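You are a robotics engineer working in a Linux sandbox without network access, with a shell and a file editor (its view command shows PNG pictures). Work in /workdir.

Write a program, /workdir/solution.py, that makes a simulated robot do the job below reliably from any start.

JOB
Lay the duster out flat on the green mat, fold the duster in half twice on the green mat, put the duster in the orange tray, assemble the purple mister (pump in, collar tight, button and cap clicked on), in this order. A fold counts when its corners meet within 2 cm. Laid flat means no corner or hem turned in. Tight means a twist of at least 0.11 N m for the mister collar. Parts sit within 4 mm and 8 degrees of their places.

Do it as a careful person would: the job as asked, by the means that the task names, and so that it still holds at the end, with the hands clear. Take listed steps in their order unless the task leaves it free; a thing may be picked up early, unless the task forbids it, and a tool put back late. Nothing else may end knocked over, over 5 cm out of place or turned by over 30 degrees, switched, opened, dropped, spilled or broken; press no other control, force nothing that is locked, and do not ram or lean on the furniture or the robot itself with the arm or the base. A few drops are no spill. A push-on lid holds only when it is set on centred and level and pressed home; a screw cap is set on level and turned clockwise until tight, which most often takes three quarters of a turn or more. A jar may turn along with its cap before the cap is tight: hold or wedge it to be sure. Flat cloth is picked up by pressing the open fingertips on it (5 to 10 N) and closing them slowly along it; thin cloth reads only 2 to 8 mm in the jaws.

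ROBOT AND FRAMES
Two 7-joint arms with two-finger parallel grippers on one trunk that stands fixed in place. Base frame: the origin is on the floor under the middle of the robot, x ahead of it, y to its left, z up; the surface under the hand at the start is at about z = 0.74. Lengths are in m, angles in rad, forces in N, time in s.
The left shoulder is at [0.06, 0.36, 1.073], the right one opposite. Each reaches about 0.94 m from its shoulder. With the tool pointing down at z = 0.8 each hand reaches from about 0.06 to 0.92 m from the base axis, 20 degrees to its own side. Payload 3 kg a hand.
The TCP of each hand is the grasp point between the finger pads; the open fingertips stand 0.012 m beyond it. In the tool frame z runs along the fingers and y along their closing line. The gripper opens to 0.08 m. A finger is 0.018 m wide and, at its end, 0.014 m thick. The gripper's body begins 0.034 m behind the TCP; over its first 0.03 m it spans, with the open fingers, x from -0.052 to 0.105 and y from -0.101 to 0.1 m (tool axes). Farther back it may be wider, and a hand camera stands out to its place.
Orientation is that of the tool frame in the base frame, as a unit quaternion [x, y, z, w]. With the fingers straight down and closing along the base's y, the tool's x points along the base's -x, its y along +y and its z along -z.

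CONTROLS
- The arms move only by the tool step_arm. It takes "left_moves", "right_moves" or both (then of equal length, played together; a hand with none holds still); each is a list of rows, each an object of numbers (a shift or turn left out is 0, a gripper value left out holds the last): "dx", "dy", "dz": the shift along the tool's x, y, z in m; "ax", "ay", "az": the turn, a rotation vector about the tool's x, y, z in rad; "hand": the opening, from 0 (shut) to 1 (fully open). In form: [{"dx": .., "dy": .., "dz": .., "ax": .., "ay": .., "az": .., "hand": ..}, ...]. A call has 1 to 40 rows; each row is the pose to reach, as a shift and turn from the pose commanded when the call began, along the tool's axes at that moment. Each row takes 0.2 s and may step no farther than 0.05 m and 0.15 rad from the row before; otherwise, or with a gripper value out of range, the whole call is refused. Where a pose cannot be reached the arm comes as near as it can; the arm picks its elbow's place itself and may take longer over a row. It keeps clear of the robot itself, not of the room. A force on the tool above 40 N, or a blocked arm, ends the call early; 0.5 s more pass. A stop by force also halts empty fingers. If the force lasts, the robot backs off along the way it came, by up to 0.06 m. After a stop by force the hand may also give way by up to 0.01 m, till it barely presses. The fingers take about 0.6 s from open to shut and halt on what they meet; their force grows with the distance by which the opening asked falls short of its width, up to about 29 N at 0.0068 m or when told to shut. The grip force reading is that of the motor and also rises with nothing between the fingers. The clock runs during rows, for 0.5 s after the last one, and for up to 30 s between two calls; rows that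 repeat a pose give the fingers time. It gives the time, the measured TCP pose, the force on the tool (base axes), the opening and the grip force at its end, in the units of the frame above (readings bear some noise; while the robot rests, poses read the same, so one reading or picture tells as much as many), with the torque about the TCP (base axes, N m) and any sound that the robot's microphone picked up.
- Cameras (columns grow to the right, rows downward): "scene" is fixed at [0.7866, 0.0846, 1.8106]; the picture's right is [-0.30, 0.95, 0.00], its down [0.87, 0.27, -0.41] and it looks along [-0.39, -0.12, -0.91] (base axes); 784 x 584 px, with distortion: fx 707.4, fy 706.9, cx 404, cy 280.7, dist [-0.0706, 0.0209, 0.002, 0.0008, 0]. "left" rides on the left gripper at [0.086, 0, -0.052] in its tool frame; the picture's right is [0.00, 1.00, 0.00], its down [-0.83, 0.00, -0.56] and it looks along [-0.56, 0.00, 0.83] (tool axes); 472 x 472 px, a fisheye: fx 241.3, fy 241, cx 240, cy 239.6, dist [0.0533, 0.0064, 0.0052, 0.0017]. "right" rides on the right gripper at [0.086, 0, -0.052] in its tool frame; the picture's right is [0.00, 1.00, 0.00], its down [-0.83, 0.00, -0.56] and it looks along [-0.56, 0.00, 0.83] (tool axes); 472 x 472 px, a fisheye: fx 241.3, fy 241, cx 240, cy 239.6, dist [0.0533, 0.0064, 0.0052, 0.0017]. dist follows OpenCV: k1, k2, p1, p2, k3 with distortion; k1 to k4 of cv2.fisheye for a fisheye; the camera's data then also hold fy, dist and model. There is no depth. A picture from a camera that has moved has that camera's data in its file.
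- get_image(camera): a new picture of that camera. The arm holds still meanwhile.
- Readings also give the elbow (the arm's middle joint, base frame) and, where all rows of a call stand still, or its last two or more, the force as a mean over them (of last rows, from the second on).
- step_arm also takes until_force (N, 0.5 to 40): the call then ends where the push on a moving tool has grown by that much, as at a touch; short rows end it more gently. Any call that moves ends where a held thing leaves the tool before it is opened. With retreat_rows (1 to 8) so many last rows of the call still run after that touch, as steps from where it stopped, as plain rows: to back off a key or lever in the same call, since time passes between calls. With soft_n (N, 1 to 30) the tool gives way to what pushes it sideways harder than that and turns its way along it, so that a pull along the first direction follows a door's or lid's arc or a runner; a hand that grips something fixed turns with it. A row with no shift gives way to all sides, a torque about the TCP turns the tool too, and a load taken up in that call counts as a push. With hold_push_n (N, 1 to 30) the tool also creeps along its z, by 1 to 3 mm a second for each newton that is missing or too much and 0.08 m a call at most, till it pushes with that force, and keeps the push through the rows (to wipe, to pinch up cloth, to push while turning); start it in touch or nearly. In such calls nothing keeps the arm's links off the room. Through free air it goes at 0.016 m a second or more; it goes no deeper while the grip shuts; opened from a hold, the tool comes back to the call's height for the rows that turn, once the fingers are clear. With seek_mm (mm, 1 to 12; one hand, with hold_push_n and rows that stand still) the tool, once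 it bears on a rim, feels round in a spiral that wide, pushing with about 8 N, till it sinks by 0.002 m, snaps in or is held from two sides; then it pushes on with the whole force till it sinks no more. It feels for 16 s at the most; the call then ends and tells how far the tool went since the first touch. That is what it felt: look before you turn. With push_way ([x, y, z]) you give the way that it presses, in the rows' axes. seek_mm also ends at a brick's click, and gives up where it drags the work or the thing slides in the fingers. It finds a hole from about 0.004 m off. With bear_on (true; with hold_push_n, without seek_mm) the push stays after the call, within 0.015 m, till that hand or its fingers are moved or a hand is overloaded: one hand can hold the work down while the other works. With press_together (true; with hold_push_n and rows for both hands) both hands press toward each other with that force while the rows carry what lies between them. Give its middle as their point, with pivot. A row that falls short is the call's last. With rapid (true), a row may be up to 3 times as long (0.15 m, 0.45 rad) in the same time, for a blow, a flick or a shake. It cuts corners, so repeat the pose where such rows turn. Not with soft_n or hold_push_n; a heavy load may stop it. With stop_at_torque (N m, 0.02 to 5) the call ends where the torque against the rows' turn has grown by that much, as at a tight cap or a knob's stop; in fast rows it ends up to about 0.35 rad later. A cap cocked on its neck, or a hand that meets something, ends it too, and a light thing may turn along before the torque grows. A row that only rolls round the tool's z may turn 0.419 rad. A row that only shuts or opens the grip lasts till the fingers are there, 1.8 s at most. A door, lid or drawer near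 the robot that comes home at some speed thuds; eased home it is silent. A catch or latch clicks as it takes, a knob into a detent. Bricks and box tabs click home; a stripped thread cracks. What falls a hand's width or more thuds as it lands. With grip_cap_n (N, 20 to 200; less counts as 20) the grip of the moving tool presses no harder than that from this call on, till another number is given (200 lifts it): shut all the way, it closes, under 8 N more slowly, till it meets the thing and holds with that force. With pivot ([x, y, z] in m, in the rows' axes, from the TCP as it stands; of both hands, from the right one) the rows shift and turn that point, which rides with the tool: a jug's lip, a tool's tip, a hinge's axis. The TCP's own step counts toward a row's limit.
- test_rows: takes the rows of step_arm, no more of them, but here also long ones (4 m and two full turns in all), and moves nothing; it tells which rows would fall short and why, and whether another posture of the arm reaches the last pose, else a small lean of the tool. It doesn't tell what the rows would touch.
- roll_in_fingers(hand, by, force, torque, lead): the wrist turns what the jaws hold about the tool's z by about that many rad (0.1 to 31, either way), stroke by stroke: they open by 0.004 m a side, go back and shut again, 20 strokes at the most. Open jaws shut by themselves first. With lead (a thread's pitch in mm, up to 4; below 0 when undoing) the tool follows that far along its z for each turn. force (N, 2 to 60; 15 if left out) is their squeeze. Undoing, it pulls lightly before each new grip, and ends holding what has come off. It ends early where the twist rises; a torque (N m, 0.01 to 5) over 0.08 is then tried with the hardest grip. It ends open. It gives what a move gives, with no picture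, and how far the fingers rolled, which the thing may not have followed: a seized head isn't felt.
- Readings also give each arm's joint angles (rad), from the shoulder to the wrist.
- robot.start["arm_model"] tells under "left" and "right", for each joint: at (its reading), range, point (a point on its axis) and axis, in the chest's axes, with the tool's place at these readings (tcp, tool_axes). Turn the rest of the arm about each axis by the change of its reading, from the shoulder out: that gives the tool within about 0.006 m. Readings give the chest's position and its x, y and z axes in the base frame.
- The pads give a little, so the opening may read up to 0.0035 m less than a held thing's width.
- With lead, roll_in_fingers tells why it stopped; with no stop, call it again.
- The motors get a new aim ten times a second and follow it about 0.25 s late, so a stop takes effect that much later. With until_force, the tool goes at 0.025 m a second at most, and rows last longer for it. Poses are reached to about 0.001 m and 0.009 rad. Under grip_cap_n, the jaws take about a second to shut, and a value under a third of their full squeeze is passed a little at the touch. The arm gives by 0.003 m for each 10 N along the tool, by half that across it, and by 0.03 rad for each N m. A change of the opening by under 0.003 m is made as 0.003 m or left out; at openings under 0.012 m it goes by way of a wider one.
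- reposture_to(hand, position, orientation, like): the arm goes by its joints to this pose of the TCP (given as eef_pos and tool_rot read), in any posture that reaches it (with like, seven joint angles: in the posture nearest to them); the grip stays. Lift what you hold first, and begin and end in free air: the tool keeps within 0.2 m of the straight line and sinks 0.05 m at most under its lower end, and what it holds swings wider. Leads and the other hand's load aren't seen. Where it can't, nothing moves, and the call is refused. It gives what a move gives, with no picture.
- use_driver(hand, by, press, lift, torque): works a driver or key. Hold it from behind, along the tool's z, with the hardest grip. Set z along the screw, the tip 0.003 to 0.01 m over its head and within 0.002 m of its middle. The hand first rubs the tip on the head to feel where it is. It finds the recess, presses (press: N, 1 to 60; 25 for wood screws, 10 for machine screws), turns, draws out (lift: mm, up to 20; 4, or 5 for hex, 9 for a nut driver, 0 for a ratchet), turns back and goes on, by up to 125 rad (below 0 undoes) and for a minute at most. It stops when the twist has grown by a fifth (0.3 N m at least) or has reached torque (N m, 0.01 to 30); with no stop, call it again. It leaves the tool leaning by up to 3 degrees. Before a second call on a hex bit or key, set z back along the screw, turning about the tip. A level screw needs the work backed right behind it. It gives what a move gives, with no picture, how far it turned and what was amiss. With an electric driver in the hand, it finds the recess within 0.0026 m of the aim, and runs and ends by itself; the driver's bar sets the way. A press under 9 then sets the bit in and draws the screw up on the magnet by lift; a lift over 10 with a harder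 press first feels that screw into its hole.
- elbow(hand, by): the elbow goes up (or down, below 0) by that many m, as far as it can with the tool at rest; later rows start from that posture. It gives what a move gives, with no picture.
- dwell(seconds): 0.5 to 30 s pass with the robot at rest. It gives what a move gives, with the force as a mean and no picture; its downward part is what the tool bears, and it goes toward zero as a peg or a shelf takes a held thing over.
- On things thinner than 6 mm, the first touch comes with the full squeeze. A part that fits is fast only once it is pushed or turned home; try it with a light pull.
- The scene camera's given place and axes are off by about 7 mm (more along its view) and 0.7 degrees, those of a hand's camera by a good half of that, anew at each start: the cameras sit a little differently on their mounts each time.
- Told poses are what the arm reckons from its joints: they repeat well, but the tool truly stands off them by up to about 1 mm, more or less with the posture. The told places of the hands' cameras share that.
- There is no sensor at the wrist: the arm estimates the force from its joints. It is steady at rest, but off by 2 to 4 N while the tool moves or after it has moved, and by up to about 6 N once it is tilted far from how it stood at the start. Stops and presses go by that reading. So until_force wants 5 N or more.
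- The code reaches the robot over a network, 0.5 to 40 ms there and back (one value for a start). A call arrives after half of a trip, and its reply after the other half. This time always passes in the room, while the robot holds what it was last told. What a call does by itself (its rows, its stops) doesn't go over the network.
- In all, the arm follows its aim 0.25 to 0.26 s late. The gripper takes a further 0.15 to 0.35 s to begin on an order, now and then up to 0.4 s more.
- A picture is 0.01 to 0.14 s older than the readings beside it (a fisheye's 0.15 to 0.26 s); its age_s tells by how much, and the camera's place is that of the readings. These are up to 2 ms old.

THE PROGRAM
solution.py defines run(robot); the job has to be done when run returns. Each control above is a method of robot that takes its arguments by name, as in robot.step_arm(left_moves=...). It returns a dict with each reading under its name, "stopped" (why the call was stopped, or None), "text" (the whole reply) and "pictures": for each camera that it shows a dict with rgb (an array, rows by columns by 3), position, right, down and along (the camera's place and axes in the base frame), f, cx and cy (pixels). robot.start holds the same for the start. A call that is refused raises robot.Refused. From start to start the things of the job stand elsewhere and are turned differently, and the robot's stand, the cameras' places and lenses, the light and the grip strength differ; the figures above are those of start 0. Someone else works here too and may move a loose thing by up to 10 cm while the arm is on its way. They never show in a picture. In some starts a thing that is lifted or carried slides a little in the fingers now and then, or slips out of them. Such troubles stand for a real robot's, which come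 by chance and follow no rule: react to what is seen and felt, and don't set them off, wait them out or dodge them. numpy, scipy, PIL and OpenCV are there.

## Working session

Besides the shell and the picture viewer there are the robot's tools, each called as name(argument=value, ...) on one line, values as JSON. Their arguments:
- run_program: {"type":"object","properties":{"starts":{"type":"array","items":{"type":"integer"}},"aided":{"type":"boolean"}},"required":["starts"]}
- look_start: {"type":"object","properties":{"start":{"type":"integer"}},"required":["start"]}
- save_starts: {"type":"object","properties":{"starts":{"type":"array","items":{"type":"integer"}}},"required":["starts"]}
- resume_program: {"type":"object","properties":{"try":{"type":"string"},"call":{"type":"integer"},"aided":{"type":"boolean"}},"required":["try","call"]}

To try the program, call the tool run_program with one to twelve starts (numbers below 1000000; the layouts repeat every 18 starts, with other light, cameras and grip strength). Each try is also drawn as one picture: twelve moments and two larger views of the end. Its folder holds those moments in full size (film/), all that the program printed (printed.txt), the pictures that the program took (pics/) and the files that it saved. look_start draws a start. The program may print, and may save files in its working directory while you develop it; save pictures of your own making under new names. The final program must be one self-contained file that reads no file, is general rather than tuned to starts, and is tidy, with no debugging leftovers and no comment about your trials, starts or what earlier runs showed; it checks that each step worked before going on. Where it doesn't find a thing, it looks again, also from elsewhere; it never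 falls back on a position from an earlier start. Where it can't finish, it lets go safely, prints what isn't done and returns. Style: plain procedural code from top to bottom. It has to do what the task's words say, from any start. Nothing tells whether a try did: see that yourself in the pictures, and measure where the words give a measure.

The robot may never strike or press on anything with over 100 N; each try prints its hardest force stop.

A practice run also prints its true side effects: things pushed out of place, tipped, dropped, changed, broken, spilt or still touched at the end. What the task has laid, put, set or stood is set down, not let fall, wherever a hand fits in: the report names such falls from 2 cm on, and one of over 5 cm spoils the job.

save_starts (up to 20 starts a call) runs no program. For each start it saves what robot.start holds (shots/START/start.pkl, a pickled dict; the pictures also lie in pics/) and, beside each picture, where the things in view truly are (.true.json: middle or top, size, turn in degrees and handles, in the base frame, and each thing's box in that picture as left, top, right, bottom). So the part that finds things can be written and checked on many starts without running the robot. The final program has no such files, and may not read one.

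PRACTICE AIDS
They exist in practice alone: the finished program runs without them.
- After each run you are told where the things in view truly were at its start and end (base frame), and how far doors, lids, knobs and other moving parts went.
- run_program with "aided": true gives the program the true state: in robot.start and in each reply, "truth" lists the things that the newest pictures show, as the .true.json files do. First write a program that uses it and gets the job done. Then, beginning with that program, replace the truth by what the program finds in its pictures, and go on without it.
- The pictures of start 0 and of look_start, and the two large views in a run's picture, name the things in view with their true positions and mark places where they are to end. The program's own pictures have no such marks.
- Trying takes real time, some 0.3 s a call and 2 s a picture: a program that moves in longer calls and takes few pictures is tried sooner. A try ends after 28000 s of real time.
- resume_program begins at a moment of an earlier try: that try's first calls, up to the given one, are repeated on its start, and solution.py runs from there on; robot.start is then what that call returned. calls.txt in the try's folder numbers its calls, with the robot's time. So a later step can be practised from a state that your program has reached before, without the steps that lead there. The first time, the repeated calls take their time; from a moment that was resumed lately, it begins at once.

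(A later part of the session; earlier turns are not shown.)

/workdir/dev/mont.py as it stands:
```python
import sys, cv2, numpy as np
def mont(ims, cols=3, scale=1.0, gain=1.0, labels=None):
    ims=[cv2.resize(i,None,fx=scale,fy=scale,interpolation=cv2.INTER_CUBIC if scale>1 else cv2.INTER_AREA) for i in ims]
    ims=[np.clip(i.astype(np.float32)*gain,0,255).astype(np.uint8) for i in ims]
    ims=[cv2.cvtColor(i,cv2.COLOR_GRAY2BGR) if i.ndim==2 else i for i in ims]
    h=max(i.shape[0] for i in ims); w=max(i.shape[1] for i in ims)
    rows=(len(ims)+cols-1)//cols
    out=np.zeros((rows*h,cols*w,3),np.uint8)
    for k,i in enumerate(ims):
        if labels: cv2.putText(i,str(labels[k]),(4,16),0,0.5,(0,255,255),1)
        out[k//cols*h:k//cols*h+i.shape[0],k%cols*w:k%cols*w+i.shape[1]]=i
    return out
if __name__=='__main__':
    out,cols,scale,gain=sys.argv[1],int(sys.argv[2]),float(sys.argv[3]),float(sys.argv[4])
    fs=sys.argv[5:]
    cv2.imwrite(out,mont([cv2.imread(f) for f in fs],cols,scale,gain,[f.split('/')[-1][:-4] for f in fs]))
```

```bash
cd /workdir; cat src/60_mister_see.py; cat src/15_hand.py; cat src/80_run.py
```

```text
# ---------------------------------------------------------------- seeing the mister
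# A part is [x, y, z, ux, uy, uz]: the middle of its head and the way along its axis, away from its open end.
# Its shape is a list of convex solids, each a list of rings (radius, height over that middle).

SHAPE = {"bottle": [[(0.026, -0.107), (0.026, -0.041), (0.024, -0.033), (0.0185, -0.024), (0.0125, -0.018)], [(0.012, -0.02), (0.012, 0.0)]],
         "pump": [[(0.0055, -0.034), (0.0055, -0.008)], [(0.012, -0.008), (0.012, -0.006)], [(0.0065, -0.006), (0.0065, 0.007)],
                  [(0.0025, 0.007), (0.0025, 0.017)], [(0.002, -0.121), (0.002, -0.034)]],
         "collar": [[(0.016, -0.0095), (0.016, 0.009)], [(0.0108, 0.009), (0.0108, 0.0155)]],
         "button": [[(0.008, -0.0085), (0.008, 0.0085)]],
         "cap": [[(0.0145, -0.0175), (0.0145, 0.0175)]]}
SHAPE.update({"pump head": SHAPE["pump"][:-1], "pump on": SHAPE["pump"][1:-1], "collar on": SHAPE["collar"],
              "button on": SHAPE["button"], "cap on": SHAPE["cap"], "hole": [[(0.007, 0.0155)]]})
BOARD_TOP, BOTTLE_TOP, PUMP_IN_HOLDER = 0.748, 0.873, 0.869
SEAT = {"pump": 0.881, "collar": 0.8745, "button": 0.899, "cap": 0.8955}
COLLAR_TIGHT = 0.8685


def ramp(values, low, high):
    return np.clip((values - low) / (high - low), 0.0, 1.0)


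def likeness(shot):
    """For each kind of thing, how much each pixel has its colour. The table's cream is the reference."""
    if "likeness" not in shot:
        red, blue, light = np.stack(tints(shot["rgb"], 0.7)) - now["cream"][shot["camera"]][:, None, None]
        cream = (np.abs(blue - red) < 0.06) & (np.abs(red) < 0.05) & (light > -0.45)
        light -= np.median(light[cream]) if cream.sum() > 3000 else 0.0
        cool, brightest = blue - red, light + np.maximum(np.maximum(red, blue), 0.0) - (red + blue) / 3
        pale = ramp(red, -0.42, -0.27) * ramp(blue, 0.55, 0.4) * ramp(light, -1.25, -0.95)
        shot["likeness"] = {"bottle": ramp(blue, 0.15, 0.6) * ramp(red, 0.0, 0.15), "button": ramp(cool, -0.5, -1.0) * ramp(red, 0.25, 0.42) * ramp(blue, -0.1, -0.3),
                            "pump": pale * ramp(cool, 0.02, 0.13), "cap": pale * ramp(cool, 0.04, 0.22), "collar": ramp(brightest, -0.45, -1.1),
                            "hole": ramp(light, -1.45, -2.3),
                            "table": (cool > -0.14) & (cool < 0.09) & (np.abs(red) < 0.1) & (light > -1.3),
                            "wood": (np.abs(cool + 0.45) < 0.22) & (np.abs(red - 0.22) < 0.11) & (light < -0.1),
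                            "mat": (red < -0.3) & (cool > 0.2), "tray": closed(red > 0.3, 9), "light": light}
    return shot["likeness"]


def solid_points(solid, part):
    side = unit(np.cross(part[3:], [0.6, 0.5, 0.4] if abs(part[3:] @ [0.6, 0.5, 0.4]) < 0.8 else UP))
    circle = heading(np.linspace(0.0, 2 * np.pi, 28, endpoint=False)).T @ [side, np.cross(part[3:], side)]
    return np.concatenate([part[:3] + radius * circle + height * part[3:] for radius, height in solid])


def part_points(kind, part):
    return np.concatenate([solid_points(solid, part) for solid in SHAPE[kind]])


def silhouette(shot, kind, part):
    """Points of the part that lie on its outline in the picture, and the outline's normals there."""
    hulls = []
    for solid in SHAPE[kind]:
        points = solid_points(solid, part)
        pixels = project(shot, points)
        corners = cv2.convexHull(pixels.astype(np.float32), returnPoints=False)[:, 0]
        hulls.append((points[np.r_[corners, corners[0]]], pixels[np.r_[corners, corners[0]]]))
    found = []
    for points, pixels in hulls:
        run = np.r_[0.0, np.cumsum(np.linalg.norm(np.diff(pixels, axis=0), axis=1))]
        stops = np.linspace(0.0, run[-1], int(np.clip(run[-1] / 2.5, 8, 60)), endpoint=False)
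        edge = np.diff(pixels, axis=0)[np.searchsorted(run, stops, "right") - 1]
        marks = np.stack([np.interp(stops, run, points[:, k]) for k in range(3)], 1)
        rows = np.c_[marks, edge[:, ::-1] * [1, -1] / (np.linalg.norm(edge, axis=1, keepdims=True) + 1e-9)]
        found += [row for row, pixel in zip(rows, project(shot, marks).tolist())
                  if all(other is pixels or cv2.pointPolygonTest(other.astype(np.float32), pixel, True) < -1.0 for _, other in hulls)]
    found = np.reshape(found, (-1, 5))
    return found[:, :3], found[:, 3:]


def edges_near(shot, kind, part, reach, by_colour=True):
    """For each point of the outline that is in sight: the point, its normal, the pixel where the part's colour ends
    (or else where there is any edge), and how sharply."""
    points, normals = silhouette(shot, kind, part)
    pixels = project(shot, points)
    seen = in_sight(shot, pixels)
    if seen.sum() < 4:
        return points[:0], normals[:0], pixels[:0], np.zeros(0)
    points, normals, pixels = points[seen], normals[seen], pixels[seen]
    steps = np.arange(-reach - 1.25, reach + 1.26, 0.25)
    image = likeness(shot)[kind.split()[0]] if by_colour else cv2.GaussianBlur(shot["rgb"].astype(np.float32), (0, 0), 0.6)
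    profile = sample(image.astype(np.float32), pixels[:, None] + steps[None, :, None] * normals[:, None])
    fall, steps = profile[:, :-10] - profile[:, 10:], steps[5:-5]
    if not by_colour:
        fall = np.linalg.norm(fall, axis=-1) / (profile.mean((1, 2))[:, None] + 30)
    best = np.argmax(fall - 0.15 * np.abs(steps) / reach, 1)
    peak = fall[np.arange(len(best)), best]
    weights = np.maximum(fall - 0.6 * peak[:, None], 1e-6) * (np.abs(steps - steps[best][:, None]) < 1.6)
    return points, normals, pixels + ((weights @ steps) / weights.sum(1))[:, None] * normals, np.maximum(peak, 0.0)


def fit_part(shots, kind, guess, leeway=(0.02, 0.02, 0.005, 0.5), reaches=(6, 4, 2.5, 1.5), fine=()):
    """Fit the shape's outline to the pictures. Leeway is how far x, y, z and the axis may differ from the guess.
    Edges are sought within so many pixels, by the part's colour and then, in the fine rounds, by any contrast.
    Returns the part and the share of its outline that the pictures bear out."""
    def misses(change):
        shift, spin = change[:3], turned(change[3:6])
        parts = [(part[:3] + shift - guess[:3]) / leeway[:3], (spin @ part[3:] - guess[3:]) / leeway[3], [change[3:6] @ part[3:] / 0.01, change[6] / 0.5]]
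        for (shot, _), (points, normals, pixels, sharpness) in zip(outlines, edges):
            gaps = (((pixels - project(shot, part[:3] + shift + (points - part[:3]) @ spin.T)) * normals).sum(1) - change[6]) / (0.4 + 0.25 * reach)
            parts.append(np.sign(gaps) * np.sqrt(np.log1p(gaps ** 2) * min(1.0, 30 / (len(gaps) + 1))) * ramp(sharpness, 0.15, 0.6) * (1.0 + 0.25 * reach))
        return np.concatenate(parts)

    part = guess
    outlines = [(shot, kind) for shot in shots]
    outlines += [(shot, "hole") for shot in shots if kind == "collar" and unit(viewpoint(shot)[0] - guess[:3]) @ guess[3:] > 0.35]
    for i, reach in enumerate(reaches + fine):
        edges = [edges_near(shot, name, part, reach, i < len(reaches)) for shot, name in outlines]
        change = least_squares(misses, np.zeros(7), x_scale=[0.001] * 3 + [0.05] * 3 + [0.5], max_nfev=6).x
        part = np.r_[part[:3] + change[:3], turned(change[3:6]) @ part[3:]]
    proof = [ramp(edges_near(shot, name, part, 0.75, bool(reaches))[3], 0.1, 0.6) for shot, name in outlines]
    return part, float(sum(map(np.sum, proof)) / max(sum(map(len, proof[:len(shots)])), 20))


def table_mask(shots, places):
    """Which of these places are on the table."""
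    votes = sum(sample((likeness(shot)["table"] | likeness(shot)["mat"]).astype(np.uint8), pixels) * in_sight(shot, pixels)
                for shot in shots for pixels in [project(shot, np.dstack([places, np.full(places.shape[:2], TABLE)]))])
    rim = outline(patches(closed(opened(votes >= min(2, len(shots)), 2), 4))[0])
    return cv2.fillConvexPoly(np.zeros(places.shape[:2], np.uint8), cv2.convexHull(rim.astype(np.int32)), 1) > 0


def likely_spots(shots, kind, centre, z):
    """Where the pictures agree on a spot of the part's colour and size on this level; the likeliest first."""
    line = np.arange(-0.32, 0.32, 0.003)
    places = np.stack(np.meshgrid(centre[0] + line, centre[1] + line, indexing="ij"), -1)
    total, count = 0.0, 0.0
    for shot in shots:
        pixels = project(shot, np.dstack([places, np.full(places.shape[:2], z)]))
        seen = in_sight(shot, pixels)
        total, count = total + seen * sample(likeness(shot)[kind.split()[0]].astype(np.float32), pixels), count + seen
    size = max(ring[0] for solid in SHAPE[kind] for ring in solid) / 0.003
    mean = total / np.maximum(count, min(2, len(shots)))
    response = ndimage.gaussian_filter(mean, 0.55 * size) - ndimage.gaussian_filter(mean, 1.6 * size)
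    response *= grown(table_mask(shots, places), 1)
    peaks = np.argwhere((response == ndimage.maximum_filter(response, int(3 * size))) & (response > 0.12))
    return [np.r_[places[i, j], z] for i, j in sorted(peaks, key=lambda cell: -response[tuple(cell)])[:4]]


def right_way_round(shots, kind, part):
    """The closed end of the button or the cap looks plain, if a little brighter toward the top, and the open one doesn't."""
    if kind not in ("button", "cap"):
        return part
    (radius, height), votes = SHAPE[kind][0][-1], 0.0
    for shot in shots:
        sight = viewpoint(shot)[0] - part[:3]
        facing = unit(sight) @ part[3:]
        own, share = fit_part([shot], kind, part, (0.002, 0.002, 0.002, 0.03), (3, 1.5))
        points = solid_points([(radius * ring, np.sign(facing) * height) for ring in np.arange(0.05, 0.7, 0.1)], own)
        pixels, rise = project(shot, points), points[:, 2] - points[:, 2].mean()
        if abs(facing) > 0.2 and share > 0.5 and in_sight(shot, pixels).all():
            light = sample(likeness(shot)["light"].astype(np.float32), pixels)
            light = light - rise * max(0.0, light @ rise / (rise @ rise + 1e-6))
            votes += facing * abs(facing) / (sight @ sight) * np.clip(np.log(light.std() / (0.065 if kind == "cap" else 0.14)), -1.0, 1.0)
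            log("HOLLOW", kind, np.round([facing, np.linalg.norm(sight), light.std(), np.median(light), share], 2))  #dev
    return part * [1, 1, 1, -1, -1, -1] if votes > 0 else part


def find_part(shots, kind, centre):
    """The best fit among the likely spots and the ways that the part can stand or lie; None if the pictures don't bear it out."""
    lying = [np.r_[heading(angle), 0.0] for angle in np.arange(0.0, np.pi if kind in ("button", "cap") else 2 * np.pi, np.pi / 4)]
    if kind == "bottle":
        guesses = [np.r_[spot[:2], BOTTLE_TOP, UP] for spot in likely_spots(shots, kind, centre, 0.83)[:1]]
    elif kind == "pump head":
        guesses = [np.r_[spot, UP] for spot in likely_spots(shots, kind, centre, PUMP_IN_HOLDER - 0.003)]
    elif kind == "pump":
        ways = [np.r_[heading(angle), 0.09] for angle in np.arange(0.0, 2 * np.pi, np.pi / 8)]
        guesses = [np.r_[spot + 0.007 * way, way] for spot in likely_spots(shots, kind, centre, TABLE + 0.014) for way in ways]
    else:
        level = TABLE + 0.003 + SHAPE[kind][0][0][0]
        guesses = [np.r_[spot, way] for spot in likely_spots(shots, kind, centre, level) for way in [UP] + lying]
    rough = sorted((fit_part(shots, kind, guess, reaches=(7, 4, 2)) for guess in guesses), key=lambda fit: -fit[1])
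    fits = [fit_part(shots, kind, part, reaches=(3, 2, 1.5)) for part, _ in rough[:3]]
    part, share = max(fits, key=lambda fit: fit[1], default=(None, 0.0))
    log("FOUND", kind, None if part is None else part.round(4), [round(f[1], 2) for f in fits], [round(f[1], 2) for f in rough[:8]])  #dev
    return right_way_round(shots, kind, part) if share > 0.5 else None


def seat(kind):
    return np.r_[now["bottle"][:2], SEAT[kind], UP]


def on_bottle(shots, kind):
    """The part as it sits on the bottle, or None."""
    part, share = fit_part(shots, kind + " on", seat(kind), (0.003, 0.003, 0.008, 0.15), (6, 4, 2, 1.5))
    log("ON", kind, ((part - seat(kind)) * [1000, 1000, 1000, 57, 57, 57]).round(1), round(share, 2), error_of(kind, part))  #dev
    return part if share > 0.5 else None


def look_for_bottle():
    for spot in (at_mat(-0.05, -0.3), at_mat(0.0, -0.5), at_mat(0.15, -0.3), at_mat(0.0, 0.0)):
        shots = [look_from("right", view_pose("right", spot + by, 1.1, 0.0, 0.3)) for by in ([0.0, 0.07], [0.0, -0.07])]
        bottle = find_part(shots, "bottle", spot)
        if bottle is not None:
            return bottle
    return None


def survey(centre):
    """Pictures of a spot and what lies round it, from five sides."""
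    shots = []
    for offset, yaw in (((-0.12, 0.09), -0.65), ((-0.03, -0.01), 0.0), ((-0.1, -0.11), 0.8), ((0.09, -0.13), 2.2), ((0.12, 0.03), 3.3)):
        height, pitch = (0.995, -0.1) if abs(offset[0]) > 0.05 else (1.035, 0.4)
        q = view_pose("right", centre + offset, height, yaw, pitch)
        while stretch("right", q) < 0.27:
            q = shifted(q, [0.01, 0.005])
        travel({"right": q}, 0.99, {"right": FULL_OPEN}, rest=1)
        shots.append(picture("right"))
    return shots


def map_surroundings(shots, centre):
    """The height of the floor, of the known things, and of all else: what no picture can look through onto table, mat or board."""
    line = np.arange(-0.33, 0.33, 0.002)
    places = np.stack(np.meshgrid(centre[0] + line, centre[1] + line, indexing="ij"), -1)
    ground = {"origin": places[0, 0], "cell": 0.002}

    def seen_as(name, shot, z):
        pixels = project(shot, np.dstack([places, np.full(places.shape[:2], z)]))
        return (sample(shot[name].astype(np.uint8), pixels) > 0) & in_sight(shot, pixels)

    shots = [dict(shot, **likeness(shot)) for shot in shots]
    from_bottle, from_holder = (np.linalg.norm(places - now["bottle"][:2] - by, axis=-1) for by in (0.0, now.get("holder", 0.0)))
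    table, board = table_mask(shots, places), np.zeros(places.shape[:2], np.uint8)
    wood = opened((sum(seen_as("wood", shot, BOARD_TOP) for shot in shots) >= 2) | (from_bottle < 0.042), 5)
    cv2.fillConvexPoly(board, np.round(cv2.boxPoints(cv2.minAreaRect(outline(patches(wood)[0])))).astype(np.int32), 1)
    for shot in shots:
        pixels = np.stack(np.meshgrid(*map(np.arange, shot["rgb"].shape[1::-1])), -1)
        cells = to_cells(ground, on_level(shot, pixels, TABLE + 0.004))
        beyond, wooden = (sample(mask.astype(np.uint8), cells) > 0 for mask in (grown(~table, 2), grown(board, 3)))
        in_tray = off_tray(on_level(shot, pixels, TRAY_RIM - 0.01)) < 0.012
        shot["bare"] = opened(closed(shot["table"] | shot["mat"] | beyond | (shot["wood"] & wooden) | (shot["tray"] & in_tray), 1), 6)
    other = np.zeros(board.shape)
    for z in np.arange(0.7545, 0.795, 0.004):
        other[sum(seen_as("bare", shot, z) for shot in shots) == 0] = z
    known = np.select([from_bottle < 0.013, from_bottle < 0.028, from_holder < 0.015, off_tray(places) < -0.01, off_tray(places) < 0.0, from_bottle < 0.035],
                      [BOTTLE_TOP, 0.85, 0.834, TRAY_RIM - 0.01, TRAY_RIM, 0.768])
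    floor = np.select([board > 0, on_mat(places)], [BOARD_TOP, MAT_TOP], TABLE)
    return dict(ground, floor=floor, known=known, other=ndimage.grey_opening(other * (off_tray(places) > 0.004), 3))
# ---------------------------------------------------------------- the hand's shape, in the tool frame

def block(x, y, z):
    lines = [np.linspace(low, high, int(np.ceil((high - low) / 0.009)) + 1) for low, high in (x, y, z)]
    grid = np.stack(np.meshgrid(*lines, indexing="ij"), -1)
    shell = np.ones(grid.shape[:3], bool)
    shell[1:-1, 1:-1, 1:-1] = False
    return grid[shell]


BODY = np.concatenate([block((-0.021, 0.021), (-0.102, 0.102), (-0.07, -0.034)),
                       block((-0.032, 0.032), (-0.102, 0.102), (-0.105, -0.07)),
                       block((-0.053, -0.028), (-0.017, 0.017), (-0.078, -0.038)),
                       block((0.073, 0.109), (-0.016, 0.016), (-0.08, -0.044)),
                       block((0.03, 0.073), (-0.012, 0.012), (-0.1, -0.06)),
                       block((-0.045, 0.045), (-0.045, 0.045), (-0.2, -0.105)),
                       block((-0.07, -0.03), (-0.07, -0.03), (-0.14, -0.1))])
FINGER = np.array([[x, share * np.interp(z, [-0.034, 0.0, TIP], [0.026, 0.016, 0.014]), z]
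                   for x in (-0.0095, -0.003, 0.003, 0.0095) for share in (0.0, 0.33, 0.67, 1.0)
                   for z in np.linspace(-0.034, TIP, 9)])


def body_points(q):
    return q[:3] + BODY @ axes(q).T


def finger_points(q, width):
    one = FINGER + [0.0, width / 2, 0.0]
    return q[:3] + np.concatenate([one, one * [1, -1, 1]]) @ axes(q).T


# ---------------------------------------------------------------- the job

def do_job(start):
    """Returns what isn't done, or None."""
    if not find_mat(start):
        return "the green mat is not to be found"
    make_way_for("right")
    if look_for_tray() is None:
        return "the orange tray is not to be found"
    now["bottle"] = look_for_bottle()
    if now["bottle"] is None:
        return "the mister's bottle is not to be found"
    return put_duster_away() or assemble_mister()


def clear_hands():
    """Set down whatever is still held, and park both arms."""
    for hand in HANDS:
        if now[hand + "_finger_force"] > 8 and has_something(hand):
            creep(hand, np.r_[tool(hand)[:2], TOUCH + 0.005, tool(hand)[3:]], until_force=6)
            let_go([hand], min(FULL_OPEN, opening(hand) + 0.02))
    for hand in HANDS:
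        travel({hand: parking(hand)})


def run(robot):
    now.clear()
    now.update({name: value for name, value in robot.start.items() if name != "pictures"}, robot=robot)
    try:
        problem = do_job(robot.start)
    except robot.Refused as refusal:
        problem = "a move was refused: " + str(refusal)
    clear_hands()
    print("The job is done." if problem is None else "Not done: " + problem + ".")
```

```bash
cd /workdir; cat src/10_motion.py; cat dev/m8.py; cat dev/mh.py; cat dev/e50.py
```

```text
import cv2
import numpy as np
from scipy import ndimage
from scipy.optimize import least_squares
from scipy.spatial.transform import Rotation

cv2.setNumThreads(1)

TABLE = 0.74
TIP = 0.012                     # the fingertips stand this far beyond the TCP
FULL_OPEN = 0.08
HANDS = ("left", "right")
SIDE = {"left": 1.0, "right": -1.0}
SHOULDER = {"left": np.array([0.06, 0.36, 1.073]), "right": np.array([0.06, -0.36, 1.073])}
DOWN = np.diag([-1.0, 1.0, -1.0])
UP = np.array([0.0, 0.0, 1.0])

now = {}                        # the robot, its latest readings and what has been measured so far


# ---------------------------------------------------------------- poses
# A pose is [x, y, z, yaw, lean_x, lean_y]: the tool points down, is turned by yaw about the vertical
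# (its camera then lies toward yaw + pi) and is leaned by a level rotation vector.

def unit(v):
    v = np.asarray(v, float)
    return v / (np.linalg.norm(v) + 1e-12)


def heading(angle):
    return np.array([np.cos(angle), np.sin(angle)])


def bearing(v):
    return float(np.arctan2(v[1], v[0]))


def wrap(angle):
    return (angle + np.pi) % (2 * np.pi) - np.pi


def turned(vector):
    return Rotation.from_rotvec(vector).as_matrix()


def pose(xy, z, yaw, pitch=0.0, roll=0.0):
    """A positive pitch raises the hand's camera."""
    lean = pitch * heading(yaw + np.pi / 2) - roll * heading(yaw)
    return np.array([xy[0], xy[1], z, yaw, lean[0], lean[1]])


def shifted(q, by):
    return q + np.r_[by, np.zeros(6 - len(by))]


def axes(q):
    return turned([q[4], q[5], 0.0]) @ turned([0.0, 0.0, q[3]]) @ DOWN


def middle_yaw(hand, q):
    """The yaw at which the last joint is in the middle of its range."""
    wrist = q[:3] - 0.207 * axes(q)[:, 2]
    return bearing(wrist - SHOULDER[hand]) - SIDE[hand] * 0.9


def unwound(hand, q):
    """The same pose with the yaw counted so that the wrist can turn to it."""
    middle = middle_yaw(hand, q)
    return np.r_[q[:3], middle + wrap(q[3] - middle), q[4:]]


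def pose_of(hand, point, matrix):
    swing = np.cross(-UP, matrix[:, 2])
    lean = unit(swing) * np.arctan2(np.linalg.norm(swing), -matrix[2, 2])
    upright = turned(-lean) @ matrix @ DOWN
    return unwound(hand, np.r_[point, bearing(upright[:, 0]), lean[:2]])


def tool(hand):
    return pose_of(hand, np.array(now[hand + "_eef_pos"]), Rotation.from_quat(now[hand + "_tool_rot"]).as_matrix())


def stretch(hand, q):
    """The distance from the shoulder to the wrist."""
    along = axes(q)[:, 2]
    back = SHOULDER[hand] - (q[:3] - 0.207 * along)
    return float(np.linalg.norm(back - 0.088 * unit(back - along * (back @ along))))


def can_reach(hand, q):
    return 0.24 < stretch(hand, q) < 0.705 and abs(wrap(q[3] - middle_yaw(hand, q))) < 2.35


def leaned_to_reach(hand, q):
    """The pose, with the fingers leaning outward as far as the arm needs to get there."""
    out = unit((q[:3] - SHOULDER[hand])[:2])
    for lean in np.arange(0.0, 1.1, 0.02):
        trial = shifted(q, [0, 0, 0, 0, lean * out[1], -lean * out[0]])
        if stretch(hand, trial) < 0.69:
            break
    return trial


def arm_frames(hand, joints):
    """A point on each joint's axis, these axes, and the tool's place and axes."""
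    model = now["arm_model"][hand]
    matrix, shift = np.array(now["chest axes"], float).T, np.array(now["chest position"], float)
    points, spins = np.array(model["point"]), np.array(model["axis"])
    steps = turned(spins * (joints - model["at"])[:, None])
    for i, step in enumerate(steps):
        point = points[i].copy()
        points[i], spins[i] = shift + matrix @ point, matrix @ spins[i]
        shift, matrix = shift + matrix @ (point - step @ point), matrix @ step
    return points, spins, shift + matrix @ model["tcp"], matrix @ np.array(model["tool_axes"]).T


def posture(hand, q):
    """Joint angles for the pose, with the elbow up and no joint near its end; None if there are none."""
    low, high = np.array(now["arm_model"][hand]["range"]).T
    joints = np.array([0.5, 0.1, 0.0, 2.0, 0.0, 1.05, -0.4])
    start = pose_of(hand, *arm_frames(hand, joints)[2:])
    for share in np.r_[np.linspace(0.07, 1.0, 14), np.ones(26)]:
        aim = start + (unwound(hand, q) - start) * share
        points, spins, place, matrix = arm_frames(hand, joints)
        error = np.r_[aim[:3] - place, Rotation.from_matrix(axes(aim) @ matrix.T).as_rotvec()]
        jacobian = np.r_[np.cross(spins, place - points).T, spins.T]
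        inverse = jacobian.T @ np.linalg.inv(jacobian @ jacobian.T + 2e-4 * np.eye(6))
        spare = np.linalg.svd(jacobian)[2][-1]
        pull = -0.5 * ((2 * joints - low - high) / (high - low)) ** 9 - 0.3 * joints * [0, 0, 1, 0, 0, 0, 0]
        change = inverse @ error + spare * (spare @ pull)
        joints = np.clip(joints + change / max(1.0, 2 * np.abs(change).max()), low + 0.04, high - 0.04)
    return joints if np.linalg.norm(error[:3]) < 0.002 and np.linalg.norm(error[3:]) < 0.01 else None


# ---------------------------------------------------------------- moving

def order(control, **arguments):
    started = time.time()  #dev
    reply = getattr(now["robot"], control)(**arguments)
    now.update({name: value for name, value in reply.items() if name != "pictures"})
    log_call(control, arguments, reply, started)  #dev
    return reply


def opening(hand):
    return now[hand + "_gripper_width"]


def row_to(start, goal, width=None):
    back = axes(start).T
    change = np.r_[back @ (goal[:3] - start[:3]), Rotation.from_matrix(back @ axes(goal)).as_rotvec()]
    row = dict(zip(("dx", "dy", "dz", "ax", "ay", "az"), map(float, change)))
    if width is not None:
        row["hand"] = float(np.clip(width / FULL_OPEN, 0.0, 1.0))
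    return row


def follow(paths, step=0.08, turn=0.3, widths=None, rest=0, **options):
    """Move the hands together through their lists of poses. Returns why they were stopped, or None."""
    widths = widths or {}
    last = {hand: tool(hand) for hand in paths}
    track = []
    for goals in zip(*paths.values()):
        goals = dict(zip(paths, goals))
        count = max(max(np.linalg.norm((goals[h] - last[h])[:3]) / step, np.linalg.norm((goals[h] - last[h])[3:]) / turn)
                    for h in paths)
        count = max(1, int(np.ceil(count - 0.02)))
        track += [{h: last[h] + (goals[h] - last[h]) * (i + 1) / count for h in paths} for i in range(count)]
        last = goals
    track += [last] * rest
    if step > 0.048 or turn > 0.145:
        options["rapid"] = True
    while track:
        start = {hand: tool(hand) for hand in paths}
        count = 1
        while count < min(40, len(track)) and all(np.linalg.norm((track[count][h] - start[h])[3:]) < 3.0 for h in paths):
            count += 1
        rows = {h + "_moves": [row_to(start[h], goals[h], widths.get(h)) for goals in track[:count]] for h in paths}
        aim, track = track[count - 1], track[count:]
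        if order("step_arm", **rows, **options)["stopped"]:
            return now["stopped"]
        if any(np.linalg.norm(gap[:3]) > 0.02 or np.linalg.norm(gap[3:]) > 0.1 for gap in (tool(h) - aim[h] for h in paths)):
            return "out of reach"
    return None


def move(hand, *goals, width=None, **options):
    return follow({hand: list(goals)}, widths={hand: width}, **options)


def creep(hand, *goals, step=0.03, **options):
    return move(hand, *goals, step=step, turn=0.14, **options)


def set_jaws(widths, rows=1, **options):
    moves = {hand + "_moves": [{"hand": float(np.clip(width / FULL_OPEN, 0.0, 1.0))}] * rows for hand, width in widths.items()}
    return order("step_arm", **moves, **options)


def swing(hand, q):
    """Go to a pose through free air, and into a good posture for it."""
    joints = posture(hand, q)
    try:
        if joints is not None:
            return order("reposture_to", hand=hand, position=q[:3].tolist(), like=joints.tolist(),
                         orientation=Rotation.from_matrix(axes(q)).as_quat().tolist())["stopped"]
    except now["robot"].Refused as error:
        log("REFUSED", hand, q.round(3), joints.round(2), error)  #dev
        pass
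    log("NO POSTURE", hand, q.round(3), joints)  #dev
    return move(hand, unwound(hand, q))


def raised(hand, q, height):
    return leaned_to_reach(hand, np.r_[q[:2], height, q[3:]]) if q[2] < height - 0.005 else q


def travel(goals, height=0.98, widths=None, **options):
    """Up to a safe height, across, and down to the goals."""
    far = {hand: q for hand, q in sorted(goals.items()) if np.abs((unwound(hand, q) - tool(hand)) * [10, 10, 0, 1, 1, 1]).max() > 0.1}
    low = {hand: [raised(hand, tool(hand), height)] for hand in far if tool(hand)[2] < height - 0.005}
    stop = follow(low) if low else None
    if all(tool(hand)[2] > min(0.9, height - 0.01) for hand in low):
        stop = None
    for hand, goal in far.items():
        stop = stop or swing(hand, raised(hand, goal, height))
    return stop or follow({hand: [unwound(hand, goal)] for hand, goal in goals.items()}, widths=widths, **options)


def parking(hand):
    return pose([0.40, SIDE[hand] * 0.42 + now.get("mat", [0.0, 0.1])[1]], 1.08, 0.0)


def run(robot):
    begin(robot); find_mat(robot.start); dev_stage()
    make_way_for('right')
    now['tray']=look_for_tray(); now['bottle']=look_for_bottle()
    log('BOTTLE',error_of('bottle',now['bottle']))
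    left=assemble_mister(); log('MISSING',left); print('missing',left)
    travel({h:parking(h) for h in HANDS},1.05)
NAME={'bottle':'mister bottle','pump':'mister pump','collar':'mister collar','button':'spray button','cap':'mister cap'}
OFF={'bottle':0.0625,'pump':0.052,'collar':-0.003,'button':0,'cap':0}
def error_of(kind,part):
    kind=kind.split()[0]; t=truth(NAME[kind])
    return None if t is None else ((part[:3]-OFF[kind]*part[3:]-t['centre'])*1000).round(1)
def check_held(hand,kind,held,tag):
    if not now.get('truth'): return
    shot=picture(hand); t=truth(NAME[kind]); b=truth('mister bottle'); p=truth('mister pump')
    part=out_of_hand(tool(hand),held); e=error_of(kind,part)
    seen,share=fit_part([shot],kind,part,(0.003,0.003,0.003,0.1),(6,3,2,1.5))
    log(tag,kind,'p%d'%now['npic'],'call',now['calls'],'err(tool)',None if e is None else (e@axes(tool(hand))).round(1),'seen',((into_hand(tool(hand),seen)-held)*[1000,1000,1000,57,57,57]).round(1),round(share,2),'true',t and (t['centre'],t['tilt']),'bottle',b and b['centre'][:2],'pump',p and p['centre'])
def in_tool(hand,kind,part):
    e=error_of(kind,part)
    return None if e is None else (e@axes(tool(hand))).round(1)
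def keep_note(**k):
    pickle.dump(k,open(f"n{now['npic']:03d}.pkl",'wb'))
def true_offset(kind):
    t=truth(NAME[kind]); b=truth('mister bottle'); p=truth('mister pump')
    if t is None or b is None: return None
    return ((np.array(t['centre'])-b['centre'])[:2]*1000).round(1), t['centre'][2], t['tilt'], 'bottle', b['centre'][:2], b['tilt'], 'pump', p and (((np.array(p['centre'])-b['centre'])[:2]*1000).round(1), p['tilt'])
def dev_stage():
    view=look_at_duster(); pts=cell_places(view)[view['mask']][::20]
    c=[at_mat(x,y) for x in np.arange(-0.15,0.16,0.03) for y in np.arange(-0.13,0.14,0.03)]
    c=[p for p in c if 0.42<p[0]<0.62 and p[1]<0.2]
    now['stage']=max(c,key=lambda p:min(np.linalg.norm(pts-p,axis=1).min(),0.11)-0.1*p[1])
    log('STAGE',now['stage'],np.linalg.norm(pts-now['stage'],axis=1).min())
import traceback
def run(robot):
    begin(robot); k=start_number(); t0=time.time(); now['until']=t0+2400; now['peek']=1
    now['iron']=(0,1.0,8.0)[k%3]
    find_mat(robot.start); make_way_for('right'); look_for_tray(); now['bottle']=look_for_bottle()
    try: log('RESULT duster',put_duster_away(),'call',now['calls'],'t',now['time'],round(time.time()-t0))
    except Exception: log('RESULT ERROR',traceback.format_exc())
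    try: log('RESULT mister',assemble_mister(),'call',now['calls'],'t',now['time'],round(time.time()-t0))
    except Exception: log('RESULT ERROR',traceback.format_exc())
    clear_hands()
```

```bash
cd /workdir; for s in 36 40 42 43 47 53; do echo "== $s"; grep -E '^(PLAN cap|GRIPPED cap|FOUND cap|HELD cap|PECK cap|PUSHED cap|ON cap|CLOSE cap|RESULT)' runs/090_start$s/printed.txt | cut -c1-230 | head -14; done; ls runs/090_start36 | head -30; cat dev/off.py; cat dev/show.py
```

```text
== 36
== 40
== 42
== 43
== 47
== 53
calls.txt
film
film.png
log.txt
moves.pkl
n025.pkl
n026.pkl
n034.pkl
n035.pkl
n048.pkl
n049.pkl
p001.pkl
p002.pkl
p003.pkl
p004.pkl
p005.pkl
p006.pkl
p007.pkl
p008.pkl
p009.pkl
p010.pkl
p011.pkl
p012.pkl
p013.pkl
p014.pkl
p015.pkl
p016.pkl
p017.pkl
p018.pkl
p019.pkl
"""exec this for offline work"""
import sys, glob
sys.path.insert(0, '/workdir/dev')
exec(open('/workdir/dev/devhead.py').read() + ''.join(open(f).read() for f in sorted(glob.glob('/workdir/src/*.py'))))
from mont import mont
def log(*a): print(*a)
np.set_printoptions(suppress=True, linewidth=200)
def load(run, n):
    p = pickle.load(open(f'/workdir/runs/{run}/p{n:03d}.pkl', 'rb'))
    if p.get('mount'): now['mount'] = p['mount']
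    if p.get('mat') is not None: now['mat'] = p['mat']
    if p.get('mount'): get_cream(run, p)
    now['truth'] = p.get('truth') or []
    return p
def bgr(rgb, gain=1.0): return np.ascontiguousarray(np.clip(rgb[..., ::-1] * float(gain), 0, 255).astype(np.uint8))
def show(v,tag='flat?'):
    if v is None: log('LOOK',now['npic'],tag,'call',now['calls'],'t',now['time'],0); return
    log('LOOK',now['npic'],tag,'call',now['calls'],'t',now['time'],round(cloth_area(v)/0.09,3),[(int(e['length']*1000),int(e['stray']*1000)) for e in cloth_edges(v)],truth('duster'))
def gaps(way):
    if not truth('duster'): return ('no truth',)
    c=np.array(truth('duster')['own_corners']); m=c.mean(0)
    return 'along',((c-m)[:,:2]@heading(way)*1000).round(),'across',((c-m)[:,:2]@heading(way+np.pi/2)*1000).round(),'z',(c[:,2]*1000-743).round(),'xy',round(1000*max(np.linalg.norm((a-b)[:2]) for a in c for b in c)),'max',round(1000*max(np.linalg.norm(a-b) for a in c for b in c))
def pair_gaps():
    if not truth('duster'): return None
    c=np.array(truth('duster')['own_corners']); d=np.linalg.norm(c[:,None]-c,axis=2)+np.eye(4)
    return (d.min(1)*1000).round()
```

```bash
cd /workdir; for s in 36 40 42 43 47 53; do echo "== $s"; awk '/^PLAN cap/{f=1} f' runs/090_start$s/log.txt | grep -E '^(PLAN cap|GRIPPED cap|FOUND cap|HELD cap|PECK cap|PUSHED cap|CLOSE cap|RESULT)'  | cut -c1-200 | head -9; done; cat dev/devhead.py
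```

```text
== 36
PLAN cap right [ 0.4   -0.329  0.766  2.372 -0.07  -0.072] fit 4.88 clear 0.0124 held [ 0.01    0.      0.0045  0.995  -0.      0.0998] ready False
CLOSE cap p55 [-0.1  1.   0.1] 0.83 [-0.1 -1.3 -0.4] [-0.  -2.3 -0.4] False
GRIPPED cap p56 call 291 err(tool) [ 0.5  0.5 -0.3] seen [ 0.   0.7 -1.8  0.3 -0.6 -6.5] 0.88 true ([0.407, -0.335, 0.762], 90) bottle [0.443, -0.188] pump [0.443, -0.188, 0.83]
FOUND cap [ 0.5492 -0.002   0.7565  0.9335  0.3585 -0.0069] [1.0, 1.0, 0.57] [1.0, 1.0, 0.5, 0.38, 0.34, 0.33, 0.31, 0.31]
PLAN cap right [ 0.55  -0.005  0.762  1.937  0.187  0.072] fit 4.77 clear 0.0118 held [-0.002 -0.     0.006 -0.    -1.     0.   ] ready False
CLOSE cap p62 [ 0.2 -0.6  0.1] 0.96 [ 0.3 -1.6 -0. ] [ 0.2 -1.1 -0.2] False
GRIPPED cap p63 call 328 err(tool) [ 0.4  0.  -0.1] seen [ 1.4  0.8 -1.9  0.8  0.   0.5] 0.6 true ([0.549, -0.002, 0.757], 90) bottle [0.443, -0.188] pump [0.443, -0.188, 0.83]
FOUND cap [ 5.514e-01 -1.800e-03  7.570e-01  9.000e-04  1.000e+00  0.000e+00] [1.0, 0.99, 0.99] [1.0, 0.82, 0.73, 0.48, 0.31, 0.3, 0.29, 0.29]
PLAN cap right [ 0.551 -0.013  0.761  1.57   0.2   -0.   ] fit 4.93 clear 0.013 held [-0.01    0.      0.006  -0.9801  0.      0.1987] ready False
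== 40
PLAN cap right [ 0.354 -0.117  0.767 -0.056 -0.006 -0.1  ] fit 4.88 clear 0.015 held [-0.004   0.      0.0045 -0.995   0.      0.0998] ready False
CLOSE cap p128 [ 1.9 -1.1  0.1] 0.95 [ 0.5 -2.1  0.6] [-1.4 -1.   0.5] False
GRIPPED cap p129 call 843 err(tool) [ 0.3 -0.2 -1.6] seen [ 1.4 -1.2 -1.6  0.3  0.7  2.2] 0.76 true ([0.36, -0.117, 0.762], 88) bottle [0.442, -0.086] pump [0.442, -0.086, 0.83]
FOUND cap [ 0.5495  0.0984  0.758  -0.0181  0.9998  0.0066] [0.92, 0.91, 0.89] [0.92, 0.85, 0.51, 0.49, 0.35, 0.35, 0.33, 0.3]
PLAN cap right [ 0.546  0.097  0.761  0.282  0.111 -0.384] fit 4.23 clear 0.0122 held [-0.002  -0.      0.0045 -0.2384  0.9659  0.1008] ready False
CLOSE cap p135 [ 0.5 -0.8  0.1] 0.83 [ 0.1 -2.4 -0.2] [-0.5 -1.6 -0.3] False
GRIPPED cap p136 call 882 err(tool) [ 6.1 -0.4 -1.3] seen [-2.8 -3.1 -1.5  5.4  1.2 -1.3] 0.25 true ([0.555, 0.1, 0.759], 90) bottle [0.442, -0.086] pump [0.442, -0.086, 0.83]
FOUND cap [ 0.5393  0.0926  0.7575 -0.2843  0.9586 -0.0176] [0.95, 0.95, 0.42] [0.95, 0.95, 0.4, 0.4, 0.39, 0.37, 0.34, 0.33]
PLAN cap right [ 0.539  0.092  0.762  0.289  0.028 -0.096] fit 4.88 clear 0.0124 held [-0.     -0.      0.0045  0.      1.     -0.    ] ready False
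== 42
PLAN cap left [ 0.324 -0.215  0.765 -0.056 -0.028 -0.499] fit 3.46 clear 0.0118 held [-0.006 -0.     0.006 -0.     1.    -0.   ] ready False
CLOSE cap p128 [0.  1.1 0.1] 0.65 [0.4 0.5 0.1] [ 0.3 -0.5 -0. ] False
GRIPPED cap p129 call 920 err(tool) [-0.7  0.1 -0.6] seen [-1.9  1.7 -1.4  4.8 -0.2 -1.4] 0.35 true ([0.332, -0.215, 0.762], 90) bottle [0.391, -0.188] pump [0.391, -0.188, 0.83]
FOUND cap [ 0.5493 -0.0025  0.7618  0.0438  0.9976 -0.0545] [0.72, 0.72, 0.49] [0.71, 0.67, 0.46, 0.42, 0.34, 0.32, 0.31, 0.31]
PLAN cap None
FOUND cap [ 0.5491 -0.0017  0.7614  0.0641  0.9964 -0.0553] [0.76, 0.77, 0.46] [0.76, 0.73, 0.48, 0.38, 0.37, 0.32, 0.3, 0.3]
PLAN cap None
FOUND cap [ 0.5488 -0.002   0.7613  0.0516  0.9979 -0.0398] [0.76, 0.76, 0.47] [0.76, 0.7, 0.45, 0.42, 0.36, 0.35, 0.3, 0.3]
PLAN cap None
== 43
PLAN cap right [ 0.492 -0.114  0.767  2.058 -0.061  0.116] fit 4.48 clear 0.009 held [ 0.002   0.      0.0045  1.      0.     -0.    ] ready False
CLOSE cap p122 [-1.5  0.6 -0.1] 0.94 [-0.9 -0.2 -0.6] [ 0.6 -0.8 -0.6] False
GRIPPED cap p123 call 799 err(tool) [ 0.9 -0.2 -0.6] seen [-0.6  1.5 -0.7 -0.1  0.3 -3.6] 0.89 true ([0.491, -0.115, 0.762], 90) bottle [0.44, -0.038] pump [0.44, -0.037, 0.83]
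FOUND cap [5.486e-01 1.452e-01 7.552e-01 9.334e-01 3.589e-01 6.000e-04] [0.99, 0.99, 0.57] [0.99, 0.99, 0.5, 0.42, 0.4, 0.38, 0.36, 0.36]
PLAN cap right [0.55  0.142 0.762 1.937 0.187 0.072] fit 4.78 clear 0.0118 held [-0.002  0.     0.006 -0.    -1.     0.   ] ready False
CLOSE cap p129 [-0.5  0.4  0. ] 0.98 [-0.9 -0.4 -0.9] [-0.4 -0.8 -0.9] False
GRIPPED cap p130 call 836 err(tool) [-0.1 -0.2  0.9] seen [ 1.1  1.1 -1.6  1.5  0.  -1.7] 0.59 true ([0.548, 0.145, 0.757], 90) bottle [0.44, -0.038] pump [0.44, -0.037, 0.83]
FOUND cap [ 0.5508  0.1457  0.7565 -0.0084  0.9997 -0.0217] [1.0, 1.0, 1.0] [1.0, 0.91, 0.79, 0.54, 0.38, 0.36, 0.35, 0.32]
PLAN cap right [0.551 0.135 0.761 1.579 0.2   0.002] fit 4.94 clear 0.015 held [-0.01   -0.      0.006  -0.9801  0.      0.1987] ready False
== 47
PLAN cap right [ 0.511 -0.373  0.778  0.262  0.104 -0.386] fit 4.84 clear 0.007 held [0.01   0.     0.018  0.3894 0.     0.9211] ready False
CLOSE cap p117 [-1.1  1.2 -0. ] 0.61 [-0.6  0.4  0.7] [ 0.6 -0.8  0.8] False
GRIPPED cap p118 call 798 err(tool) [ 1.1  0.1 -0.1] seen [-5.2 -0.1  3.   1.7 -1.2 -0.8] 0.41 true ([0.509, -0.373, 0.758], 179) bottle [0.542, -0.187] pump [0.541, -0.187, 0.83]
FOUND cap [ 0.5299  0.0143  0.7598 -0.0507  0.0119  0.9986] [0.91, 0.49, 0.4] [0.91, 0.44, 0.38, 0.38, 0.35, 0.34, 0.34, 0.29]
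PLAN cap right [ 0.525  0.014  0.776  0.     0.    -0.4  ] fit 5.61 clear 0.0118 held [0.002  0.     0.0165 0.3894 0.     0.9211] ready False
CLOSE cap p124 [1.  0.9 0.1] 0.93 [ 0.8  1.1 -0.8] [-0.3  0.3 -0.9] False
GRIPPED cap p125 call 836 err(tool) [0.2 0.8 1. ] seen [-2.3  0.6 -0.3 -1.  -1.6  0.4] 0.46 true ([0.53, 0.014, 0.761], 178) bottle [0.542, -0.187] pump [0.541, -0.187, 0.83]
FOUND cap [ 0.5327  0.002   0.7611 -0.1386 -0.0112  0.9903] [0.87, 0.47, 0.41] [0.87, 0.45, 0.41, 0.38, 0.31, 0.31, 0.29, 0.29]
PLAN cap right [ 0.528  0.002  0.776  0.     0.    -0.6  ] fit 5.68 clear 0.0124 held [0.006  0.     0.015  0.5646 0.     0.8253] ready False
== 53
PLAN cap right [ 0.547 -0.204  0.771  3.392  0.025 -0.097] fit 4.2 clear 0.0121 held [-0.002   0.      0.0075 -0.2575  0.9659 -0.0258] ready False
CLOSE cap p112 [-0.5 -0.9  0. ] 0.65 [-0.7 -0.9  0.7] [-0.2 -0.   0.7] False
GRIPPED cap p113 call 758 err(tool) [ 5.  -0.4 -1.3] seen [-2.1 -1.6 -2.9 11.9  1.9  2.9] 0.37 true ([0.541, -0.206, 0.762], 90) bottle [0.587, -0.086] pump [0.587, -0.086, 0.83]
FOUND cap [ 0.5833  0.1007  0.7592 -0.2622  0.9649 -0.0113] [0.97, 0.97, 0.57] [0.97, 0.97, 0.52, 0.29, 0.29, 0.28, 0.27, 0.25]
PLAN cap right [ 0.579  0.098  0.764  0.527  0.101 -0.173] fit 4.18 clear 0.0118 held [-0.004   0.      0.006  -0.2537  0.9659  0.0514] ready False
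CLOSE cap p119 [0.2 0.7 0. ] 0.9 [0.5 0.4 0.6] [ 0.3 -0.2  0.6] False
GRIPPED cap p120 call 797 err(tool) [ 3.3  0.8 -2.4] seen [-7.2 -0.7  0.7  3.6  0.6  3.2] 0.73 true ([0.587, 0.102, 0.757], 90) bottle [0.587, -0.086] pump [0.587, -0.086, 0.83]
FOUND cap [ 0.5782  0.0981  0.7585 -0.241   0.9705  0.009 ] [1.0, 1.0, 0.55] [1.0, 1.0, 0.41, 0.36, 0.3, 0.3, 0.29, 0.29]
PLAN cap right [ 0.57   0.096  0.764  3.385 -0.     0.   ] fit 4.58 clear 0.012 held [ 0.008 -0.     0.006 -0.    -1.     0.   ] ready False
import time, pickle, os, sys
def log(*a):
    with open('log.txt', 'a') as f: print(*a, file=f)
def truth(name):
    d = [x for x in now.get('truth', []) if x['name'] == name]
    return d[0] if d else None
def log_call(control, arguments, reply, started):
    now['calls'] = now.get('calls', 0) + 1
    with open('moves.pkl', 'ab') as f: pickle.dump((control, arguments, {k: v for k, v in reply.items() if k.startswith(('left_', 'right_', 'time', 'stopped'))}), f)
    if control == 'get_image':
        log(f"#{now['calls']} image {arguments['camera']} -> p{now.get('npic', 0) + 1:03d}"); return
    hs = [h for h in HANDS if h + '_moves' in arguments or arguments.get('hand') == h]
    opts = {k: v for k, v in arguments.items() if not k.endswith('_moves') and k != 'rapid'}
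    n = max([len(v) for k, v in arguments.items() if k.endswith('_moves')] + [0])
    s = f"#{now['calls']} t={now['time']:.1f} ({time.time() - started:.0f}s) {control if control != 'step_arm' else ''} n{n} {opts or ''}"
    for h in hs:
        s += f" {h[0].upper()} {np.round(tool(h)[:3], 4).tolist()} {np.round(tool(h)[3:], 2).tolist()} F{now[h + '_force']} w{opening(h)} J{np.round(now[h + '_joint angles'], 1).tolist()}"
    extra = [l for l in reply['text'].split('\n') if not l.startswith(('time', 'left_', 'right_', 'chest', 'left joints', 'right joints', 'truth'))]
    log(s, ('| ' + ' '.join(extra)[:260]) if extra else '')
def keep_picture(shot):
    now['npic'] = now.get('npic', 0) + 1
    pickle.dump(dict(shot, truth=now.get('truth'), mat=now.get('mat'), mount=now.get('mount'), cream=now.get('cream'), call=now['calls']), open(f"p{now['npic']:03d}.pkl", 'wb'))
def begin(robot):
    now.clear(); now.update({k: v for k, v in robot.start.items() if k != 'pictures'}, robot=robot)
def start_number():
    return int(os.getcwd().split('start')[-1])
def restore(run, n):
    p = pickle.load(open(f'/workdir/runs/{run}/p{n:03d}.pkl', 'rb')); now['mat'] = p['mat']; now['mount'] = p['mount']
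    get_cream(run, p)
def get_cream(run, p):
    if p.get('cream'): now['cream'] = p['cream']; return
    if now.get('cream_of') == run.split('_')[1]: return
    import glob
    for r in [run] + [os.path.basename(d) for d in sorted(glob.glob('/workdir/runs/*_' + run.split('_')[1]))[::-1]]:
        if not os.path.exists(f'/workdir/runs/{r}/p008.pkl'): continue
        ps = [pickle.load(open(f'/workdir/runs/{r}/p{n:03d}.pkl', 'rb')) for n in range(1, 9)]
        if ps[0].get('mount') is None and [q['camera'][0] for q in ps] == list('rrrrllll'):
            measure_table_colour(ps); now['cream_of'] = run.split('_')[1]; return
```

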